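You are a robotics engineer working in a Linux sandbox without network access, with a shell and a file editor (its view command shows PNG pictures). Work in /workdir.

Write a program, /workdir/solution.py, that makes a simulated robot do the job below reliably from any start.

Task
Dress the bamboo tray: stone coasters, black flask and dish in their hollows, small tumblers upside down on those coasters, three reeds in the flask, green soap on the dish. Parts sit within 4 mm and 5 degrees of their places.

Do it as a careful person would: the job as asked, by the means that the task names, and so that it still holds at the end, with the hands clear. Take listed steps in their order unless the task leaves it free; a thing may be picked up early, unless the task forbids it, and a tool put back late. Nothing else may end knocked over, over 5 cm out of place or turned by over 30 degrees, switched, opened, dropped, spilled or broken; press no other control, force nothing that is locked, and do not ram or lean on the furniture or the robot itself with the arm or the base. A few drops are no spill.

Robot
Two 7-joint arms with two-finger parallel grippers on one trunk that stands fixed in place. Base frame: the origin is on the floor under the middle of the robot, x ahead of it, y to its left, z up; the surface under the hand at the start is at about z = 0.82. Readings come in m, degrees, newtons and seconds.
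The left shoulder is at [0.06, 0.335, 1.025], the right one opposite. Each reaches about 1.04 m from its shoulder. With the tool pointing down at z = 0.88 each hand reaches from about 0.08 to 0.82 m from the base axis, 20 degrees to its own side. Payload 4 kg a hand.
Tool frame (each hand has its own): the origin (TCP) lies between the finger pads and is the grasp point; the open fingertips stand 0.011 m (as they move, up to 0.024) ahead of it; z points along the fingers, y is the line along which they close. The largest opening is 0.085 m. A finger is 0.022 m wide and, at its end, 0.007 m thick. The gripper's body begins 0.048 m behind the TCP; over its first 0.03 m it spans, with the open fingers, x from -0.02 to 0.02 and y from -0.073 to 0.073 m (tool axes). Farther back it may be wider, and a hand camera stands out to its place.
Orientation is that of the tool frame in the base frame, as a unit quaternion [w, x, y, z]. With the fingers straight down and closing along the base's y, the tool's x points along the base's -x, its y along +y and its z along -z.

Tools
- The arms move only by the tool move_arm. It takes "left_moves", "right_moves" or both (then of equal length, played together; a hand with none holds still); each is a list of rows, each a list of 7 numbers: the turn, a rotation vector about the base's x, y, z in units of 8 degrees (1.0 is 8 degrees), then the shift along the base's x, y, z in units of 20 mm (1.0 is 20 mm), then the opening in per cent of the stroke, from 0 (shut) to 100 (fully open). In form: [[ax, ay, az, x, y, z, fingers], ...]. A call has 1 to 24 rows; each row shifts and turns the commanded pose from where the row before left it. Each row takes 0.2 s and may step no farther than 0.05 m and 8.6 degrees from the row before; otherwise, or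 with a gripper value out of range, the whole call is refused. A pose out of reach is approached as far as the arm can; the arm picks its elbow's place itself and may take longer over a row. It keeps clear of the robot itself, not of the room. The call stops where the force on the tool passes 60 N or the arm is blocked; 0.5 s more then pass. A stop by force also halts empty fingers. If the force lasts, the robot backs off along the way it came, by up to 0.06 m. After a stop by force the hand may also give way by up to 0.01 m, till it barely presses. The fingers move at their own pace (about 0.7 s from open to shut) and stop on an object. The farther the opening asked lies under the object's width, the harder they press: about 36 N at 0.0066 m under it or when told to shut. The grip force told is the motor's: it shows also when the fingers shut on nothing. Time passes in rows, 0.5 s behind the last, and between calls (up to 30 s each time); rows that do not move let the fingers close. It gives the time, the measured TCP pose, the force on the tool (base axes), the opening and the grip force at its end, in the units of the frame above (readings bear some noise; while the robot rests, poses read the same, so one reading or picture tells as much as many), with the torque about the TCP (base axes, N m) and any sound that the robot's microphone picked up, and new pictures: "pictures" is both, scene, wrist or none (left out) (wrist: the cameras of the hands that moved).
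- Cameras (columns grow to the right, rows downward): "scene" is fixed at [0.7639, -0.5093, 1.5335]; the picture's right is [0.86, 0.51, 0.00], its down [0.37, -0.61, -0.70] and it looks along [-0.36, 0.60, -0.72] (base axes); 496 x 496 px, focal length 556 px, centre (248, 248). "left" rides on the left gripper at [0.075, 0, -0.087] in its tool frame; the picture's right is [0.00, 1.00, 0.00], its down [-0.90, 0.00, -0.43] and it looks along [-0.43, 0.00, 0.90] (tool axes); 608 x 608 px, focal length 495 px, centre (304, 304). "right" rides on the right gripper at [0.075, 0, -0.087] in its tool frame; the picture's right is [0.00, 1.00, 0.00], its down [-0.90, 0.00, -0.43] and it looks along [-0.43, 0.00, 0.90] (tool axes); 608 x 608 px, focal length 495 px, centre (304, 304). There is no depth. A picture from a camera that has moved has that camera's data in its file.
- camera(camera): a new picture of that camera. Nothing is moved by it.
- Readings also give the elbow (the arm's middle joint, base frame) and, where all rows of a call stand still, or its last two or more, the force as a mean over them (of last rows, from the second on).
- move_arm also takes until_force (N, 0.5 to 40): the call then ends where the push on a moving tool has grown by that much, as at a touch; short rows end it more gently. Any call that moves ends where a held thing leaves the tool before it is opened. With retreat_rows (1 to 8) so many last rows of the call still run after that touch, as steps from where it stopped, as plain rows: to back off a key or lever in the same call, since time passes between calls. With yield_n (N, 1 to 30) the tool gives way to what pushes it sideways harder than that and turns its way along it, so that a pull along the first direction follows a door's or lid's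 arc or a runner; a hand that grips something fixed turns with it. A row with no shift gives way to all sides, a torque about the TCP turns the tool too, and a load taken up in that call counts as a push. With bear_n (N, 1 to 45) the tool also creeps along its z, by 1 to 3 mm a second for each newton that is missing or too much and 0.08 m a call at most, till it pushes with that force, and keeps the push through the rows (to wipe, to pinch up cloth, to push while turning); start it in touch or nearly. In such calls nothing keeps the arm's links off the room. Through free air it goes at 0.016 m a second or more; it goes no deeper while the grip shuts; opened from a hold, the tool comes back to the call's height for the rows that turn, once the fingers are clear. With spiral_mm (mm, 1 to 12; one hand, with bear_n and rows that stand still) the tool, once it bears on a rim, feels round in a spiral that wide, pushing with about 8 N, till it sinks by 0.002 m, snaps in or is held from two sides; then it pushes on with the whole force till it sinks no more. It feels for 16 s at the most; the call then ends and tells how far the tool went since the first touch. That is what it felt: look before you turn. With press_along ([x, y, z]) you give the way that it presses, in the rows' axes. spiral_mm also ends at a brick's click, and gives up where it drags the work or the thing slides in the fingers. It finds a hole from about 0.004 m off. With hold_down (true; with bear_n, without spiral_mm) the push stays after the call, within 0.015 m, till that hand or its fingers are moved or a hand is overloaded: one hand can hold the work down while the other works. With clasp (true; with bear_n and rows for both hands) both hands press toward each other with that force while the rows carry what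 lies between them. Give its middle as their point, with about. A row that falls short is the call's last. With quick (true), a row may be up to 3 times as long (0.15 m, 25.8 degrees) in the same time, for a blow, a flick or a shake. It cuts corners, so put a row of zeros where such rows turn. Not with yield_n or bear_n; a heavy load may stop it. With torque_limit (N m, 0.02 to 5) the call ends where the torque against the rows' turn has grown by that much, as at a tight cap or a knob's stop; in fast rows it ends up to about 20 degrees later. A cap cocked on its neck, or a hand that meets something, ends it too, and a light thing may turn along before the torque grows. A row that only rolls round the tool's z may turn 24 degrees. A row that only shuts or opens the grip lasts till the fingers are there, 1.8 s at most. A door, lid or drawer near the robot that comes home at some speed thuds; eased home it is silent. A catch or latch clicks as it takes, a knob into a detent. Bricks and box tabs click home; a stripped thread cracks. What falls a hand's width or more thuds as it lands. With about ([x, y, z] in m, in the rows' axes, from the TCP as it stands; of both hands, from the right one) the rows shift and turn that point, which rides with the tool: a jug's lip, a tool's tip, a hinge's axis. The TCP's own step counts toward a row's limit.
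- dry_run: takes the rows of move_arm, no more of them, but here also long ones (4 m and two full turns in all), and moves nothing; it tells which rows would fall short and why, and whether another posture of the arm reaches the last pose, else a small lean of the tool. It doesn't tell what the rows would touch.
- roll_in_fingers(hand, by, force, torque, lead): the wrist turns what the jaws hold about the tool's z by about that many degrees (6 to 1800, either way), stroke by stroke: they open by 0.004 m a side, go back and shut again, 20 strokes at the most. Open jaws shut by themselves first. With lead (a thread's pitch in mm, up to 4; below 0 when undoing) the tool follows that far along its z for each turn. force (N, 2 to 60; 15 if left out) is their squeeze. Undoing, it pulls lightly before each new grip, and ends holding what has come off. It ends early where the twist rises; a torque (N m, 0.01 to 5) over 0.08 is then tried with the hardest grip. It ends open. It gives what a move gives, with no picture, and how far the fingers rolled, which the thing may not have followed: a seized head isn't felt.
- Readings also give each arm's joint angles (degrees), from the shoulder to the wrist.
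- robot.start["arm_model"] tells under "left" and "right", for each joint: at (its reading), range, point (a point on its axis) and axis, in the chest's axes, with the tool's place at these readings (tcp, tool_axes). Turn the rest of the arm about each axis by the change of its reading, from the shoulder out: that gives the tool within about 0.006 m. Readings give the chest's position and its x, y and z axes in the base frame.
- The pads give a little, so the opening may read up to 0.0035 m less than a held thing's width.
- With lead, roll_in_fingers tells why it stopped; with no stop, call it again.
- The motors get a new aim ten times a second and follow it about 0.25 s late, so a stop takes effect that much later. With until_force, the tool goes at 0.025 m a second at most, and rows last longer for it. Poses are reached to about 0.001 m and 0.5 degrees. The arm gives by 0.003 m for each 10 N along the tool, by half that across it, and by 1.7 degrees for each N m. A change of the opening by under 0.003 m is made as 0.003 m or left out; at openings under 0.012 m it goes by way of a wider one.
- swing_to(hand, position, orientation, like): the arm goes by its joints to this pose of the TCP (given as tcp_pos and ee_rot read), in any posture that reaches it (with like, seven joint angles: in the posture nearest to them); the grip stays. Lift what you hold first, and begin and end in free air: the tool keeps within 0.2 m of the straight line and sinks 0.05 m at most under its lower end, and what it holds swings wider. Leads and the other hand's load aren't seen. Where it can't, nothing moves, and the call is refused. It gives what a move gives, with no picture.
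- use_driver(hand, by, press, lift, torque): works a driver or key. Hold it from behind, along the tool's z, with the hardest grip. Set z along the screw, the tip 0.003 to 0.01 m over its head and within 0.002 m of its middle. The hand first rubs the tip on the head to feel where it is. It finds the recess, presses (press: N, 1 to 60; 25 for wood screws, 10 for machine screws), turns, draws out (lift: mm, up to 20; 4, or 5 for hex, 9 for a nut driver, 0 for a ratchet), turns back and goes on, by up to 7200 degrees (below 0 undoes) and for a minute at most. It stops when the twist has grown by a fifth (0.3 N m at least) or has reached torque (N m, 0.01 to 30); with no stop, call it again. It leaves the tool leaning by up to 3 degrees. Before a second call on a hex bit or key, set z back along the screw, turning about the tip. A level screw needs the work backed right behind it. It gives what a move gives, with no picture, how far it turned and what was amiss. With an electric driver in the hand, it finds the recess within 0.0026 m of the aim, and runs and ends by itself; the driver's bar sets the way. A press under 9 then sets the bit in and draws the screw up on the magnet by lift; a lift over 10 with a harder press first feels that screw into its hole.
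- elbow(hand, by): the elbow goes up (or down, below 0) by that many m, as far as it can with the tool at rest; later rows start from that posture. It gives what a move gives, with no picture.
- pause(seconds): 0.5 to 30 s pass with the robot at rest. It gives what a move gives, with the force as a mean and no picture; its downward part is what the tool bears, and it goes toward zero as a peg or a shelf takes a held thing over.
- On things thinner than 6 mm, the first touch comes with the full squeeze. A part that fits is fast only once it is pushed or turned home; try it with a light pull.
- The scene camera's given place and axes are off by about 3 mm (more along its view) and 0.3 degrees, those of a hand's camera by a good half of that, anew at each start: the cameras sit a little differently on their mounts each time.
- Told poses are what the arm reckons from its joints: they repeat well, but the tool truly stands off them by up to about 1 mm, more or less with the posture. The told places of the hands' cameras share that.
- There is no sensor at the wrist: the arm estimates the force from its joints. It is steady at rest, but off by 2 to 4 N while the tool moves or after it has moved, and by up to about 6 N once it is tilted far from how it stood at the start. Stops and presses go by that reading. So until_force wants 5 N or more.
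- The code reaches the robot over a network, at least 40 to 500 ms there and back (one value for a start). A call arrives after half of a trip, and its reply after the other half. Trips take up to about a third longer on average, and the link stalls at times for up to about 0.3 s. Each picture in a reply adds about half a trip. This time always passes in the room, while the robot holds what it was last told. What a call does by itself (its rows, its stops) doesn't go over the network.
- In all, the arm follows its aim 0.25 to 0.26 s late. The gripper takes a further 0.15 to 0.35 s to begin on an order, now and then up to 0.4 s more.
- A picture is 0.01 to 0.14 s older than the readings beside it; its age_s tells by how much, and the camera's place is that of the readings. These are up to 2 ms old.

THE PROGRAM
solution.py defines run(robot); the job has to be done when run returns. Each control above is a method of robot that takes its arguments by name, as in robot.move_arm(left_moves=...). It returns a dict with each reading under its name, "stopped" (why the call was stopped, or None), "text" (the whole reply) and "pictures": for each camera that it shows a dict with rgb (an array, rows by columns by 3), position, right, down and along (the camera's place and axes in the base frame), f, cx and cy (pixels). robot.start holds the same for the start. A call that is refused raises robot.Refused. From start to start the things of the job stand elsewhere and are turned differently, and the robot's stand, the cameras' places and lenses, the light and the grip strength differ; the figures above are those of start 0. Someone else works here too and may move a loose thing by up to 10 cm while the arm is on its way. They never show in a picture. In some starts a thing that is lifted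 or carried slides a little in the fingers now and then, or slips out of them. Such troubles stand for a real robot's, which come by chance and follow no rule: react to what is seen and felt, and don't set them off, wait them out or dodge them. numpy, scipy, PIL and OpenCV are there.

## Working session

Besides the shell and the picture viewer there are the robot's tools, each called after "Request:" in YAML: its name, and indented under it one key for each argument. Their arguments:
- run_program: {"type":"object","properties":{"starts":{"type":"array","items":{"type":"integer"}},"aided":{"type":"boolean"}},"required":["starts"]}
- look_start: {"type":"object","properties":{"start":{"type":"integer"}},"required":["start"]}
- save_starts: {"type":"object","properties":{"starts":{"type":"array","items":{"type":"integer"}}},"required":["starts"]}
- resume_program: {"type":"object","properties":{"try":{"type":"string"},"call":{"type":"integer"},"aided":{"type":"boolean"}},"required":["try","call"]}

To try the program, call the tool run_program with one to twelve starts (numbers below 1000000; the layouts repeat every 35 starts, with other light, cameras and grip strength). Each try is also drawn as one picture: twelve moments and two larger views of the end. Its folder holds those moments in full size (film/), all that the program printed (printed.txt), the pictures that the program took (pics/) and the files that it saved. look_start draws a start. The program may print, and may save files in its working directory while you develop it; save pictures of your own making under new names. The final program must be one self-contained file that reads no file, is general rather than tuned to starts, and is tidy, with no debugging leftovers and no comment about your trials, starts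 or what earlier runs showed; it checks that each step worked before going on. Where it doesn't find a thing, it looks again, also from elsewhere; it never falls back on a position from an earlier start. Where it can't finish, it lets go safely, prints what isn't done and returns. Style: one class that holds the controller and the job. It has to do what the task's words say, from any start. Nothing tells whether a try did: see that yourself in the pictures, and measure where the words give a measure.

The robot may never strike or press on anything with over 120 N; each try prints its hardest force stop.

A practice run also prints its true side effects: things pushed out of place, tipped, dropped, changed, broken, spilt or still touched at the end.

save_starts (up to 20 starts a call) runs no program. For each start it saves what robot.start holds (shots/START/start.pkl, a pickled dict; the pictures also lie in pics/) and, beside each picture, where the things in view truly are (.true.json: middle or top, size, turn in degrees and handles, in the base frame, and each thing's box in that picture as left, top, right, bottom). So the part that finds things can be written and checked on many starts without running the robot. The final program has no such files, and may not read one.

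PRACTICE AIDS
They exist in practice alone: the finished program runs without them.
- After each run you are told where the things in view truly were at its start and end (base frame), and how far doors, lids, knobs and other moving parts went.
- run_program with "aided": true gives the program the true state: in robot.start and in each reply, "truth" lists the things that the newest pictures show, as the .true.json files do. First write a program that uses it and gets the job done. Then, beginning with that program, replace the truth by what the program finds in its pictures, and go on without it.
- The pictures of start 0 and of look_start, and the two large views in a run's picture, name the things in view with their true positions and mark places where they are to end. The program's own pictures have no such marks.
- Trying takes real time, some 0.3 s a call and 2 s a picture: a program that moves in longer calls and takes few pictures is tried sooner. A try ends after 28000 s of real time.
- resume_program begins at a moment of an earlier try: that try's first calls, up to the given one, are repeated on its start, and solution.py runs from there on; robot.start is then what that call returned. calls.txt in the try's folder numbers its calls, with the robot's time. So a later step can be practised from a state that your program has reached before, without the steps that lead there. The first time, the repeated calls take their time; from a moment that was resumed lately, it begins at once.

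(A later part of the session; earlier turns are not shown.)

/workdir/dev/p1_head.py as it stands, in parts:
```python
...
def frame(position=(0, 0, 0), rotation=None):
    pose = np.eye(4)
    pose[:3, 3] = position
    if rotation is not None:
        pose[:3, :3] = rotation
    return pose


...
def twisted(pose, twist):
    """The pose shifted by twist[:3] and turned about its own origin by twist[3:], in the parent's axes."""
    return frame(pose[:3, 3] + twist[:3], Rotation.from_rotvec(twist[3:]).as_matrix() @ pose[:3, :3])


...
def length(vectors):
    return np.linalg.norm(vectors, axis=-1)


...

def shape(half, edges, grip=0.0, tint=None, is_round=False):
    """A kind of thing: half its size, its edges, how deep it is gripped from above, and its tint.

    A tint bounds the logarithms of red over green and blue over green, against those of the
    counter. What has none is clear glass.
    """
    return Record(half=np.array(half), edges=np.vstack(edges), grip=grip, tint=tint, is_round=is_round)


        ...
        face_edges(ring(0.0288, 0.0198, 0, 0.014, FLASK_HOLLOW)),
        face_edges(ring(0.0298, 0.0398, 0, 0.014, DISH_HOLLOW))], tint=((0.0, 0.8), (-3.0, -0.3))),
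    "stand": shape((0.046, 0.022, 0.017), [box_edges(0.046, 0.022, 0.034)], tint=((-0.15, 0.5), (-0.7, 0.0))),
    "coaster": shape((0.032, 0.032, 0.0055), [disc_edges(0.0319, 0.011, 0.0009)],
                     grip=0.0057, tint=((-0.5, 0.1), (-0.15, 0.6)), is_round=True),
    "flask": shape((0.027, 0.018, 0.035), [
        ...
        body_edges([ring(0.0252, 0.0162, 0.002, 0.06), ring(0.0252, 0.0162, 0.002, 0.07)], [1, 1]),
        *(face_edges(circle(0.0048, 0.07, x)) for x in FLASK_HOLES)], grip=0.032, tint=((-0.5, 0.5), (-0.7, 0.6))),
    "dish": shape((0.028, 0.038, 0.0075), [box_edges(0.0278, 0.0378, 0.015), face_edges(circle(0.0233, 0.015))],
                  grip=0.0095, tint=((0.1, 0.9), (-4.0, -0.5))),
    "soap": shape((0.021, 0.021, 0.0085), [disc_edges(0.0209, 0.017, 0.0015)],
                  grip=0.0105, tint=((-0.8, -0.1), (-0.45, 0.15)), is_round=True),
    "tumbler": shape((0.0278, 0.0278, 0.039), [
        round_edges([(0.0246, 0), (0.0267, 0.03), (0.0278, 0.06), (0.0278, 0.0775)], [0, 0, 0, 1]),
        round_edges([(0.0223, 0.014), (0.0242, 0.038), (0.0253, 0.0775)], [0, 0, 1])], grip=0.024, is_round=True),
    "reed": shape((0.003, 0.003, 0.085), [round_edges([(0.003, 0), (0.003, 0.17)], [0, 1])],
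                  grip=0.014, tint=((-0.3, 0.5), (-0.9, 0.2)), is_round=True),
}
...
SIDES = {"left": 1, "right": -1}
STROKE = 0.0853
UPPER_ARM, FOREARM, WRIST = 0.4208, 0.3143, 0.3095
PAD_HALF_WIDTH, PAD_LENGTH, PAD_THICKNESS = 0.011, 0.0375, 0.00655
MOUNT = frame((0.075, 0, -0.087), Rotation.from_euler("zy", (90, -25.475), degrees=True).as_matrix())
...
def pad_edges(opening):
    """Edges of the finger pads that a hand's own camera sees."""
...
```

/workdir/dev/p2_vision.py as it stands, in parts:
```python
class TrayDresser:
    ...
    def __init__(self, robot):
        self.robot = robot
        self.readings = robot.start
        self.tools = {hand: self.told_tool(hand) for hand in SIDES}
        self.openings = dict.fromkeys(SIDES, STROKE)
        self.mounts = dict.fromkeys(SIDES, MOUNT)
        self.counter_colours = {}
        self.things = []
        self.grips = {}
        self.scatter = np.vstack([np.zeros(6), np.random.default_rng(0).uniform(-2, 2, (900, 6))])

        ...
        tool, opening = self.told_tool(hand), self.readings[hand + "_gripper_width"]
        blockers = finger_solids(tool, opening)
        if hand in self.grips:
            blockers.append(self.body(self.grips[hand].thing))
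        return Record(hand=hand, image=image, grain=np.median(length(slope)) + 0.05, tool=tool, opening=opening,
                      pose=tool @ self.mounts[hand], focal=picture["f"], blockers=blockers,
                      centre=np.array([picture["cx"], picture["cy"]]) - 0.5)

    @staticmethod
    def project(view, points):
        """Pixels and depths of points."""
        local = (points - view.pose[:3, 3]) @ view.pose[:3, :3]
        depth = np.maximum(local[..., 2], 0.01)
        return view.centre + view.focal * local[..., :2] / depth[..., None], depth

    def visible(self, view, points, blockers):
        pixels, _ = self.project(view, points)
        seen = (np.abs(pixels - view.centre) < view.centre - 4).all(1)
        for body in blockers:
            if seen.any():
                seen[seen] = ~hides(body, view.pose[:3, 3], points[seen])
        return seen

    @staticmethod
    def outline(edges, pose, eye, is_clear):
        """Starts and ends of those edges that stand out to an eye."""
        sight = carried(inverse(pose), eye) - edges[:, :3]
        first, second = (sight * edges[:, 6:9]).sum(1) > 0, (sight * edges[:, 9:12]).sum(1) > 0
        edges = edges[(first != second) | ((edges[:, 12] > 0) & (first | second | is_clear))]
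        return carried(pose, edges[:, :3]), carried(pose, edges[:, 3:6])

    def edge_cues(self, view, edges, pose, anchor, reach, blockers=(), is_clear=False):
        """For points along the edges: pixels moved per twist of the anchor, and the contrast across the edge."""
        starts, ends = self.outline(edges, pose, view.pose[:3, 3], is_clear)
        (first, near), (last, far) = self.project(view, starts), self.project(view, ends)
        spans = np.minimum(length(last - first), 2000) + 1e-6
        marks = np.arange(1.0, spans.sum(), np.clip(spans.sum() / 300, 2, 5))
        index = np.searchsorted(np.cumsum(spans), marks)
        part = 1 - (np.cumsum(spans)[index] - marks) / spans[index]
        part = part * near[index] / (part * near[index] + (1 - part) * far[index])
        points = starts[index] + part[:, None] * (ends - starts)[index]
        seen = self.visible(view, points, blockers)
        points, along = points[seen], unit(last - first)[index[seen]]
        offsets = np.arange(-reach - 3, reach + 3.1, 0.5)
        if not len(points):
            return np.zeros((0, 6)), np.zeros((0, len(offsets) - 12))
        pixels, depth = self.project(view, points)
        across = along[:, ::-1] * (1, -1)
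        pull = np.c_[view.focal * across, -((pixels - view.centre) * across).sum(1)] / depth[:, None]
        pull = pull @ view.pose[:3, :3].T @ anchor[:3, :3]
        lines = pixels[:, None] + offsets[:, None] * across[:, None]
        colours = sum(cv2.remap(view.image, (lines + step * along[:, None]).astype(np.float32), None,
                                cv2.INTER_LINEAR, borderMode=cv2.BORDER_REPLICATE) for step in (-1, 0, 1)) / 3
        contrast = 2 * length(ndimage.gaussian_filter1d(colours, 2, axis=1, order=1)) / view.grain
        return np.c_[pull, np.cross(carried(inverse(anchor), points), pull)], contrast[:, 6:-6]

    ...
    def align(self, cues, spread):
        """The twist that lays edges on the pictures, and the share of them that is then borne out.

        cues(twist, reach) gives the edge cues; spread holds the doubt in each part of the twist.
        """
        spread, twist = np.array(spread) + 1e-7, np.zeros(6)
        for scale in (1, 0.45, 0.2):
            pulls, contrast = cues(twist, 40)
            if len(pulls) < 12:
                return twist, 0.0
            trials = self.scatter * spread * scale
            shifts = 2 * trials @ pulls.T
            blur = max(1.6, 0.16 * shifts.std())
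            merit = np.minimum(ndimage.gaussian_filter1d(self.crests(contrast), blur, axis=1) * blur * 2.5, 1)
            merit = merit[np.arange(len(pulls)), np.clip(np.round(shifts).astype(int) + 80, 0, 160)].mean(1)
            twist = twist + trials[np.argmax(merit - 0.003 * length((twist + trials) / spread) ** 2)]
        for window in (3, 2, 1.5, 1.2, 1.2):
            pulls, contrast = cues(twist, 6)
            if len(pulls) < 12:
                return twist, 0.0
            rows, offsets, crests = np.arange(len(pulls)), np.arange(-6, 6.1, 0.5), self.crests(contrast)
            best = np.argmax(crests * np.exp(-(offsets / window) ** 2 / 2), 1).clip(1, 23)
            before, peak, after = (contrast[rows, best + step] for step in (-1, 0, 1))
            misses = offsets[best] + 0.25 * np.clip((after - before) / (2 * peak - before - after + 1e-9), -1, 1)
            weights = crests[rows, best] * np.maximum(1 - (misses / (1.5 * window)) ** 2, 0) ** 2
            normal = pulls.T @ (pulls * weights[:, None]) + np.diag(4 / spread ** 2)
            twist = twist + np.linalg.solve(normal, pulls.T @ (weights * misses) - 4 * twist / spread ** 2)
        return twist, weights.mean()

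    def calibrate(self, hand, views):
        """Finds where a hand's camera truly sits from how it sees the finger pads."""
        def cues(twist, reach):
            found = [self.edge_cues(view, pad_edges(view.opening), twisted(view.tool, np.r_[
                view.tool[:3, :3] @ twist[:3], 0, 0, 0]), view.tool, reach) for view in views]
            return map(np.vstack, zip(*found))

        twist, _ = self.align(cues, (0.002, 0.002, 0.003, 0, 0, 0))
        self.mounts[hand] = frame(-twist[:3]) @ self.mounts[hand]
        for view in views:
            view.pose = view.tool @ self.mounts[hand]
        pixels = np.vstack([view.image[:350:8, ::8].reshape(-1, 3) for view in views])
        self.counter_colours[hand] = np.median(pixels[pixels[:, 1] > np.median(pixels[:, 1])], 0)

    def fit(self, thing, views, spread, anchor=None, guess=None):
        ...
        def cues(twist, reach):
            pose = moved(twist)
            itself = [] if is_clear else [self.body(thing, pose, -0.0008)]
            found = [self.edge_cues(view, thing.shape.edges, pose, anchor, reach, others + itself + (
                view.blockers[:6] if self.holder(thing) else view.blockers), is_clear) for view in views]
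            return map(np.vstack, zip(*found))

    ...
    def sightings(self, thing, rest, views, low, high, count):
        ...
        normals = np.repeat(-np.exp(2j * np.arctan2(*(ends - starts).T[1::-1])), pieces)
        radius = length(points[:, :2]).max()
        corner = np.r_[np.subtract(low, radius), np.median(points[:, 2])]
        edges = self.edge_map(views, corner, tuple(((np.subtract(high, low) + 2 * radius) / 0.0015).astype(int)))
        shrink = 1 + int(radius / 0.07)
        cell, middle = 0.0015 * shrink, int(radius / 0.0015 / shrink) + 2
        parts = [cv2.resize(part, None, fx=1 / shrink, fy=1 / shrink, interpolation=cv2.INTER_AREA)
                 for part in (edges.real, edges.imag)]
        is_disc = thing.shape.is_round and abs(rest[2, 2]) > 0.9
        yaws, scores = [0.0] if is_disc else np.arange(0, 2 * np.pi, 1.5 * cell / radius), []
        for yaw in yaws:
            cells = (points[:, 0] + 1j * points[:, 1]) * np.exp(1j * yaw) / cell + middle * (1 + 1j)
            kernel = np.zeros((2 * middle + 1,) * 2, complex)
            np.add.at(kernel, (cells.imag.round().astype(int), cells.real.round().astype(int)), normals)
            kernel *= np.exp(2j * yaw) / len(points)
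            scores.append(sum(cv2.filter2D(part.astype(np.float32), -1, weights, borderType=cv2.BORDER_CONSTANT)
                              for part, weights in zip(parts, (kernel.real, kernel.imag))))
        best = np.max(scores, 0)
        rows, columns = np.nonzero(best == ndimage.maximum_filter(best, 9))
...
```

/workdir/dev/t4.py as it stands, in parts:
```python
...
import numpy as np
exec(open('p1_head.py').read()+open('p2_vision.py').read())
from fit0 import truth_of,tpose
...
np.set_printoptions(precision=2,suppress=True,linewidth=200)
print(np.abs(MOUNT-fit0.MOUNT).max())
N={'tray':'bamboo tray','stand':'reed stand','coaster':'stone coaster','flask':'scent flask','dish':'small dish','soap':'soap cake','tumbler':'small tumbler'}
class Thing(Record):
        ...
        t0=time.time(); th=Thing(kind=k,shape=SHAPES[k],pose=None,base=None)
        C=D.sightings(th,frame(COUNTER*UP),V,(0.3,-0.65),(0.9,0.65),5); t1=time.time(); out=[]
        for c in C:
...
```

View /tmp/a.png

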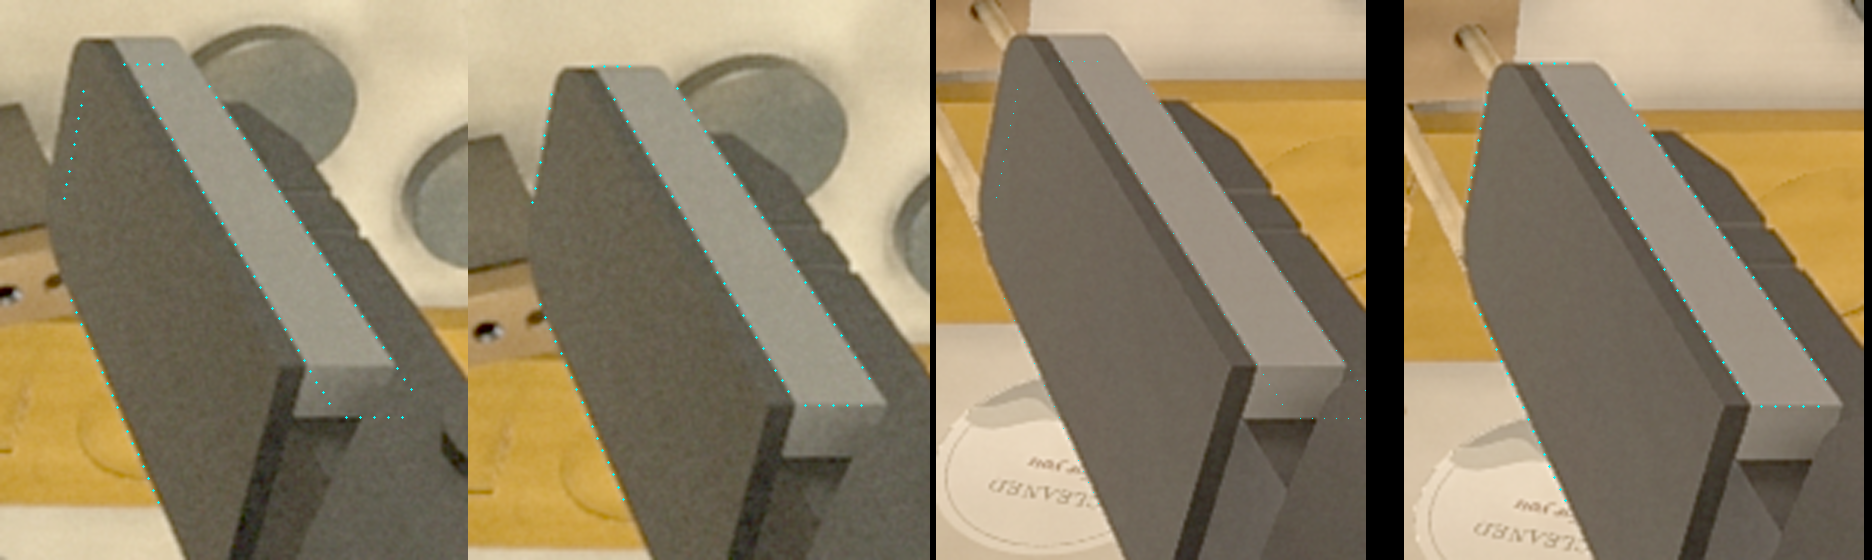

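```bash
cd /workdir/dev; python - <<'EOF'
s=open('p2_vision.py').read()
s=s.replace('''        for scale in (1, 0.45, 0.2):
            pulls, contrast = cues(twist, 40)
            if len(pulls) < 12:
                return twist, 0.0
            trials = self.scatter * spread * scale
''','''        for stride in (16, 8, 4, 2):
            pulls, contrast = cues(twist, 40)
            if len(pulls) < 12:
                return twist, 0.0
            stiffness, ways = np.linalg.eigh((pulls * spread).T @ (pulls * spread) / len(pulls) / stride ** 2)
            trials = self.scatter / np.sqrt(np.maximum(stiffness, 1)) @ ways.T * spread
''')
s=s.replace('''            blur = max(1.6, 0.16 * shifts.std())''','''            blur = max(1.6, 0.12 * shifts.std())''')
s=s.replace('''self.edge_cues(view, pad_edges(view.opening), twisted(view.tool, np.r_[
                view.tool[:3, :3] @ twist[:3], 0, 0, 0]), view.tool, reach) for view in views]''','''self.edge_cues(view, pad_edges(view.opening), view.tool @ frame(twist[:3]), view.tool, reach)
                     for view in views]''')
s=s.replace("(0.002, 0.002, 0.003, 0, 0, 0)","(0.002, 0.002, 0.004, 0, 0, 0)")
s=s.replace('''        is_disc = thing.shape.is_round and abs(rest[2, 2]) > 0.9
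        yaws, scores = [0.0] if is_disc else np.arange(0, 2 * np.pi, 1.5 * cell / radius), []
''','''        repeat = thing.shape.repeat if abs(rest[2, 2]) > 0.9 else 360
        yaws, scores = np.arange(0, np.radians(repeat), 2 * cell / radius), []
''')
open('p2_vision.py','w').write(s)
s=open('p1_head.py').read()
s=s.replace('''def shape(half, edges, grip=0.0, tint=None, is_round=False):
    """A kind of thing: half its size, its edges, how deep it is gripped from above, and its tint.
''','''def shape(half, edges, repeat, grip=0.0, tint=None):
    """A kind of thing: half its size, its edges, the turn that leaves it alike, how deep it is gripped, its tint.
''').replace("grip=grip, tint=tint, is_round=is_round)","repeat=repeat, is_round=repeat < 90,\n                  grip=grip, tint=tint)")
s=s.replace("DISH_HOLLOW))], tint","DISH_HOLLOW))], 360, tint").replace("0.034)], tint","0.034)], 180, tint")
s=s.replace("0.0009)],\n","0.0009)], 1,\n").replace("FLASK_HOLES)], grip=0.032","FLASK_HOLES)], 180,\n        grip=0.032").replace("0.015))],\n","0.015))], 180,\n").replace("0.0015)],\n","0.0015)], 1,\n")
s=s.replace("[0, 0, 1])], grip=0.024","[0, 0, 1])], 1, grip=0.024").replace("[0, 1])],\n","[0, 1])], 1,\n").replace(", is_round=True),","),")
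open('p1_head.py','w').write(s)
s=open('t4.py').read()
s=s.replace("print(np.abs(MOUNT-fit0.MOUNT).max())\n","").replace("(0.9,0.65),5)","(0.9,0.65),6)")
open('t4.py','w').write(s)
EOF
python t4.py 1 19 22 24 31 34 | cut -c1-150
```

```text
1 6 [('left', array([ 1.17,  1.1 , -1.86]), array([1.18, 1.09, 1.15])), ('right', array([2.2 , 0.53, 3.66]), array([ 2.22,  0.53, -4.29]))]
   tray 1.5 2.0 [1.1mm 0] 0.42 | 0.25 | 0.26 | 0.25x | 0.16x | 0.15x
   stand 2.4 0.7 [3.3mm 180] 0.36 | 0.39x | 0.38x | [7.2mm 180] 0.33 | 0.20 | 0.21x
   coaster 0.3 0.6 [0.8mm 0] 0.64 | [1.1mm 0] 0.54 | 0.27x | 0.26x | 0.35x | 0.36x
   flask 1.7 0.5 [0.4mm 179] 0.34 | 0.20 | 0.26 | 0.21 | 0.17 | 0.20
   dish 2.2 0.9 [5.4mm 179] 0.36 | 0.19x | 0.17x | 0.25 | 0.25 | 0.24
   soap 0.3 0.3 [4.6mm 0] 0.48 | 0.36x | 0.32x | 0.35x | 0.32x | 0.21x
   tumbler 0.3 0.7 0.20 | 0.19 | [0.3mm 0] 0.43 | 0.17 | [1.4mm 0] 0.31 | 0.23
19 6 [('left', array([-0.45, -0.77, -0.35]), array([-0.43, -0.79, -0.4 ])), ('right', array([-0.9 , -0.58,  4.32]), array([-0.89, -0.57, -0.47]))]
   tray 1.4 1.7 [1.2mm 0] 0.54 | 0.32 | 0.30 | 0.34 | 0.18x | 0.16x
   stand 2.2 0.4 [1.3mm 179] 0.41 | 0.40 | 0.27 | 0.27 | 0.33 | 0.42x
   coaster 0.3 0.6 [0.9mm 0] 0.72 | [1.6mm 0] 0.68 | 0.29x | 0.27x | 0.38x | 0.39x
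   flask 1.6 0.5 [1.4mm 179] 0.47 | 0.28 | 0.27 | 0.20 | 0.15 | 0.26
   dish 2.4 1.2 [0.7mm 0] 0.40 | 0.30 | 0.17x | 0.34 | 0.30 | 0.22
   soap 0.3 0.4 [2.1mm 0] 0.45 | 0.42x | 0.24x | 0.18x | 0.31x | 0.33x
   tumbler 0.3 0.8 [2.9mm 0] 0.40 | 0.20 | [1.5mm 0] 0.40 | 0.13 | 0.12 | 0.10
22 6 [('left', array([0.02, 0.63, 3.35]), array([0.05, 0.63, 3.27])), ('right', array([-2.01,  0.41,  0.96]), array([-2.01,  0.41,  0.92]))]
   tray 1.4 1.8 [1.3mm 0] 0.62 | 0.35 | 0.36 | 0.36x | 0.16x | 0.15x
   stand 2.4 0.8 [0.5mm 180] 0.53 | 0.26 | 0.41 | 0.23 | 0.33 | 0.21
   coaster 0.3 0.6 [0.4mm 0] 0.66 | [0.5mm 0] 0.75 | 0.30x | 0.27x | 0.39x | 0.42x
   flask 1.7 0.7 [0.7mm 1] 0.52 | 0.28 | 0.31 | 0.23 | 0.26 | 0.18
   dish 2.2 1.4 [0.5mm 180] 0.52 | 0.19x | 0.30 | 0.34 | 0.26 | 0.25
   soap 0.3 0.4 [0.4mm 0] 0.53 | 0.44x | 0.29x | 0.30x | 0.23x | 0.37x
   tumbler 0.4 0.8 [0.5mm 0] 0.45 | [0.9mm 0] 0.44 | 0.12 | 0.09 | 0.21 | 0.21
24 6 [('left', array([-1.39,  0.94, -8.69]), array([-1.38,  0.94,  1.56])), ('right', array([-0.96,  0.04, -2.65]), array([-0.95,  0.03, -2.7 ]))]
   tray 1.5 1.8 [1.7mm 0] 0.45 | 0.26 | 0.23 | 0.18x | 0.18x | 0.19x
   stand 2.3 0.7 [1.5mm 179] 0.44 | 0.43 | 0.34x | 0.24x | 0.34x | 0.34
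   coaster 0.3 0.5 [1.2mm 0] 0.40 | [6.1mm 0] 0.46 | 0.27x | 0.20 | 0.27x | 0.25x
   flask 1.7 0.5 [0.2mm 2] 0.47 | 0.27 | 0.24 | 0.20 | 0.26 | 0.24
   dish 2.4 1.0 [0.6mm 180] 0.47 | 0.17x | 0.24 | 0.21x | 0.25x | 0.22
   soap 0.3 0.3 [3.0mm 0] 0.35 | 0.42x | 0.28x | 0.15x | 0.31x | 0.21x
   tumbler 0.3 0.9 0.21 | 0.27 | 0.19 | [0.5mm 0] 0.29 | 0.20 | 0.19
31 6 [('left', array([-1.02, -0.73, -0.89]), array([-1.  , -0.72, -0.94])), ('right', array([ 1.18,  1.06, -1.35]), array([ 1.19,  1.04, -1.4 ]))]
   tray 1.3 2.2 [0.5mm 0] 0.49 | 0.30 | 0.33 | 0.24 | 0.14x | 0.16x
   stand 2.4 0.6 0.38 | [1.4mm 180] 0.46 | 0.47x | 0.54x | 0.20x | 0.19
   coaster 0.3 0.6 [0.5mm 0] 0.85 | [0.7mm 0] 0.65 | 0.44x | 0.37x | 0.28x | 0.28x
   flask 1.6 0.6 [0.3mm 179] 0.42 | 0.25 | 0.27 | 0.25 | 0.28 | 0.15
   dish 2.3 0.9 [0.7mm 180] 0.48 | 0.26x | 0.24 | 0.27 | 0.16x | 0.28
   soap 0.3 0.4 [1.5mm 0] 0.45 | 0.42x | 0.33x | 0.33x | 0.24x | 0.12x
   tumbler 0.3 0.7 [0.5mm 0] 0.55 | 0.25 | 0.23 | 0.17 | 0.23 | 0.24
34 6 [('left', array([-1.04,  2.34,  7.74]), array([-1.03,  2.35,  2.83])), ('right', array([ 0.78, -0.15,  1.06]), array([ 0.79, -0.15,  0.92]))]
   tray 1.4 1.9 [0.8mm 0] 0.40 | 0.21 | 0.24 | 0.17 | 0.16x | 0.17x
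   stand 2.3 0.9 [1.1mm 180] 0.40 | 0.20x | 0.31 | 0.29 | 0.17x | 0.21x
   coaster 0.3 0.5 [1.4mm 0] 0.45 | [1.1mm 0] 0.46 | 0.26x | 0.28x | 0.38x | 0.20
   flask 1.6 0.6 [0.9mm 0] 0.34 | 0.18 | 0.18 | 0.23 | 0.24x | 0.14
   dish 2.2 1.1 [1.4mm 180] 0.52 | 0.19x | 0.21x | 0.23 | 0.26 | 0.24
   soap 0.3 0.3 [4.5mm 0] 0.38 | 0.36x | 0.23x | 0.25x | 0.25 | 0.19x
   tumbler 0.3 0.9 0.15 | 0.15 | 0.11 | [2.8mm 0] 0.28 | [0.1mm 0] 0.31 | 0.20
```

```bash
cd /workdir/dev; python - <<'EOF'
s=open('p2_vision.py').read()
i=s.index('    @staticmethod\n    def crests'); j=s.index('    def calibrate')
s=s[:i]+'''    @staticmethod
    def crests(contrast):
        """How surely each step across an edge is a crest of the contrast, and that crest's offset in pixels."""
        before, peak, after = contrast[:, :-2], contrast[:, 1:-1], contrast[:, 2:]
        sureness = (peak >= before) * (peak > after) * peak ** 4 / (peak ** 4 + 4.0 ** 4)
        finer = np.clip((after - before) / (2 * peak - before - after + 1e-9), -1, 1) / 4
        return sureness, np.arange(-REACH, REACH + 0.1, 0.5) + finer

    def align(self, cues, spread):
        """The twist that lays edges on the pictures, and the share of them that is then borne out.

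        cues(twist) gives the edge cues; spread holds the doubt in each part of the twist.
        Many trial twists climb to the nearest crests, and the best one is kept.
        """
        spread, twist = np.array(spread) + 1e-7, np.zeros(6)
        for count, scale, windows in ((300, 1, (4, 2.5, 1.5, 1)), (40, 0.3, (2, 1.4, 1)), (1, 0, (1, 0.8))):
            pulls, contrast = cues(twist)
            if len(pulls) < 12:
                return twist, 0.0
            sureness, offsets = self.crests(contrast)
            squares = (pulls[:, :, None] * pulls[:, None]).reshape(-1, 36)
            trials = self.scatter[:count] * spread * scale
            for window in windows:
                mass, moment = (ndimage.gaussian_filter1d(part, 2 * window, mode="constant") * 5 * window
                                for part in (sureness, sureness * offsets))
                for _ in range(3):
                    steps = np.round(2 * (trials @ pulls.T + REACH)).astype(int).clip(0, 4 * REACH)
                    steps = np.arange(len(pulls)), steps
                    weights, aims = np.minimum(mass[steps], 1), moment[steps] / (mass[steps] + 1e-9)
                    normal = (weights @ squares).reshape(-1, 6, 6) + np.diag(4 / spread ** 2)
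                    drive = (weights * aims) @ pulls - 4 * twist / spread ** 2
                    trials = np.linalg.solve(normal, drive[..., None])[..., 0]
            best = np.argmax(weights.mean(1) - 0.004 * length((twist + trials) / spread) ** 2)
            twist = twist + trials[best]
        return twist, weights.mean()

'''+s[j:]
s=s.replace("anchor, reach, blockers","anchor, blockers").replace("np.arange(-reach - 3, reach + 3.1, 0.5)","np.arange(-REACH - 3.5, REACH + 3.6, 0.5)").replace("cues(twist, reach)","cues(twist)").replace("view.tool, reach)","view.tool)").replace("anchor, reach, others","anchor, others").replace("(900, 6)","(299, 6)")
open('p2_vision.py','w').write(s)
s=open('p1_head.py').read()
s=s.replace('STROKE = 0.0853\n','STROKE = 0.0853\nREACH = 40\n')
open('p1_head.py','w').write(s)
EOF
python t4.py 1 19 22 24 31 34 | cut -c1-150
```

```text
1 6 [('left', array([1.16, 1.1 , 1.22]), array([1.18, 1.09, 1.15])), ('right', array([ 2.21,  0.54, -4.24]), array([ 2.22,  0.53, -4.29]))]
   tray 1.3 1.8 [0.2mm 0] 0.75 | 0.41 | 0.42 | 0.40x | 0.28x | 0.24x
   stand 2.2 0.8 [0.3mm 180] 0.72 | 0.46x | 0.48x | [0.3mm 180] 0.72 | 0.32 | 0.29x
   coaster 0.3 0.5 [0.5mm 0] 0.85 | [0.4mm 0] 0.82 | 0.35x | 0.34x | 0.41x | 0.27
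   flask 1.6 0.6 [0.8mm 180] 0.56 | 0.28 | 0.27 | 0.35 | 0.28 | 0.25
   dish 2.3 1.2 [0.7mm 179] 0.72 | 0.37 | 0.20x | 0.32 | 0.36 | 0.35
   soap 0.3 0.2 [0.4mm 0] 0.74 | 0.49x | 0.40x | 0.46x | 0.44x | 0.31x
   tumbler 0.3 0.7 [1.0mm 0] 0.58 | 0.26 | 0.25 | [0.3mm 0] 0.42 | 0.22 | 0.27
19 6 [('left', array([-0.45, -0.77, -0.35]), array([-0.43, -0.79, -0.4 ])), ('right', array([-0.91, -0.58, -0.43]), array([-0.89, -0.57, -0.47]))]
   tray 1.3 1.9 [0.5mm 0] 0.68 | 0.39 | 0.38 | 0.38 | 0.23x | 0.19x
   stand 2.2 0.5 [0.3mm 180] 0.65 | 0.41 | 0.28 | 0.45 | 0.27 | 0.33
   coaster 0.3 0.5 [0.3mm 0] 0.71 | [1.2mm 0] 0.64 | 0.35x | 0.31x | 0.28 | 0.30
   flask 1.5 0.4 [1.4mm 179] 0.51 | 0.29 | 0.29 | 0.26 | 0.17 | 0.24x
   dish 2.3 1.3 [0.8mm 0] 0.67 | 0.32 | 0.23x | 0.37 | 0.39 | 0.31x
   soap 0.3 0.2 [0.8mm 0] 0.72 | 0.48x | 0.41x | 0.33x | 0.41x | 0.13x
   tumbler 0.3 0.7 [0.6mm 0] 0.64 | 0.26 | [1.4mm 0] 0.50 | 0.17 | 0.15 | 0.17
22 6 [('left', array([0.02, 0.63, 3.36]), array([0.05, 0.63, 3.27])), ('right', array([-2.01,  0.41,  0.95]), array([-2.01,  0.41,  0.92]))]
   tray 1.3 1.9 [1.2mm 0] 0.69 | 0.38 | 0.40 | 0.39x | 0.18x | 0.18x
   stand 2.2 0.8 [0.4mm 180] 0.62 | 0.32 | 0.46 | 0.26 | 0.38 | 0.24
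   coaster 0.3 0.5 [0.4mm 0] 0.67 | [0.5mm 0] 0.75 | 0.33x | 0.32x | 0.46x | 0.43x
   flask 1.6 0.6 [0.5mm 1] 0.54 | 0.29 | 0.32 | 0.28 | 0.27 | 0.22
   dish 2.3 1.1 [0.3mm 180] 0.56 | 0.23x | 0.35 | 0.36 | 0.28 | 0.29
   soap 0.3 0.3 [0.3mm 0] 0.61 | 0.53x | 0.38x | 0.37x | 0.25x | 0.36x
   tumbler 0.3 0.7 [1.1mm 0] 0.54 | [0.9mm 0] 0.54 | 0.15 | 0.09 | 0.24 | 0.25
24 6 [('left', array([-1.39,  0.94,  1.58]), array([-1.38,  0.94,  1.56])), ('right', array([-0.96,  0.04, -2.65]), array([-0.95,  0.03, -2.7 ]))]
   tray 1.3 1.7 [1.2mm 0] 0.52 | 0.26 | 0.28 | 0.18x | 0.18x | 0.25x
   stand 2.1 0.6 [1.6mm 179] 0.62 | 0.42 | 0.32 | 0.31x | 0.38 | 0.39
   coaster 0.3 0.4 [1.3mm 0] 0.74 | [0.8mm 0] 0.72 | 0.37x | 0.33x | 0.33x | 0.24
   flask 1.5 0.5 [0.2mm 1] 0.52 | 0.28 | 0.24 | 0.21 | 0.26 | 0.23
   dish 2.3 1.0 [1.4mm 180] 0.58 | 0.35 | 0.20x | 0.26 | 0.30 | 0.30
   soap 0.3 0.3 [0.4mm 0] 0.62 | 0.53x | 0.24x | 0.30x | 0.33x | 0.21x
   tumbler 0.3 0.9 [0.4mm 0] 0.46 | 0.23 | 0.18 | 0.28 | [0.7mm 0] 0.44 | 0.23
31 6 [('left', array([-1.02, -0.73, -0.89]), array([-1.  , -0.72, -0.94])), ('right', array([ 1.18,  1.06, -1.33]), array([ 1.19,  1.04, -1.4 ]))]
   tray 1.3 1.9 [0.6mm 0] 0.57 | 0.33 | 0.37 | 0.29 | 0.16x | 0.18x
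   stand 2.3 0.6 0.40 | [1.3mm 180] 0.55 | 0.47x | 0.58x | 0.24x | 0.30
   coaster 0.3 0.5 [0.5mm 0] 0.83 | [0.7mm 0] 0.68 | 0.43x | 0.41x | 0.34x | 0.34x
   flask 1.6 0.5 [0.3mm 179] 0.44 | 0.30 | 0.30 | 0.29 | 0.28 | 0.13
   dish 2.2 1.0 [1.0mm 180] 0.53 | 0.33x | 0.28 | 0.32 | 0.19x | 0.31
   soap 0.3 0.3 [1.5mm 0] 0.61 | 0.47x | 0.42x | 0.39x | 0.23x | 0.16x
   tumbler 0.3 0.6 [0.5mm 0] 0.64 | 0.31 | 0.26 | 0.19 | 0.28 | 0.20
34 6 [('left', array([-1.04,  2.36,  2.86]), array([-1.03,  2.35,  2.83])), ('right', array([ 0.78, -0.15,  1.04]), array([ 0.79, -0.15,  0.92]))]
   tray 1.2 1.7 [0.9mm 0] 0.54 | 0.33 | 0.32 | 0.23 | 0.16x | 0.21x
   stand 2.1 0.8 [0.8mm 180] 0.55 | 0.24x | [0.9mm 180] 0.55 | 0.40 | 0.19x | 0.22
   coaster 0.3 0.4 [0.9mm 0] 0.69 | [1.1mm 0] 0.57 | 0.34x | 0.27 | 0.30x | 0.44x
   flask 1.6 0.7 [0.8mm 0] 0.48 | 0.19 | 0.27 | 0.25 | 0.19 | 0.23
   dish 2.2 1.0 [0.9mm 180] 0.60 | 0.19x | 0.23 | 0.33 | 0.22x | 0.26
   soap 0.2 0.2 [1.3mm 0] 0.54 | 0.47x | 0.25x | 0.30x | 0.29x | 0.25
   tumbler 0.2 0.7 0.18 | [1.5mm 0] 0.34 | 0.17 | [0.1mm 0] 0.40 | 0.27 | 0.23
```

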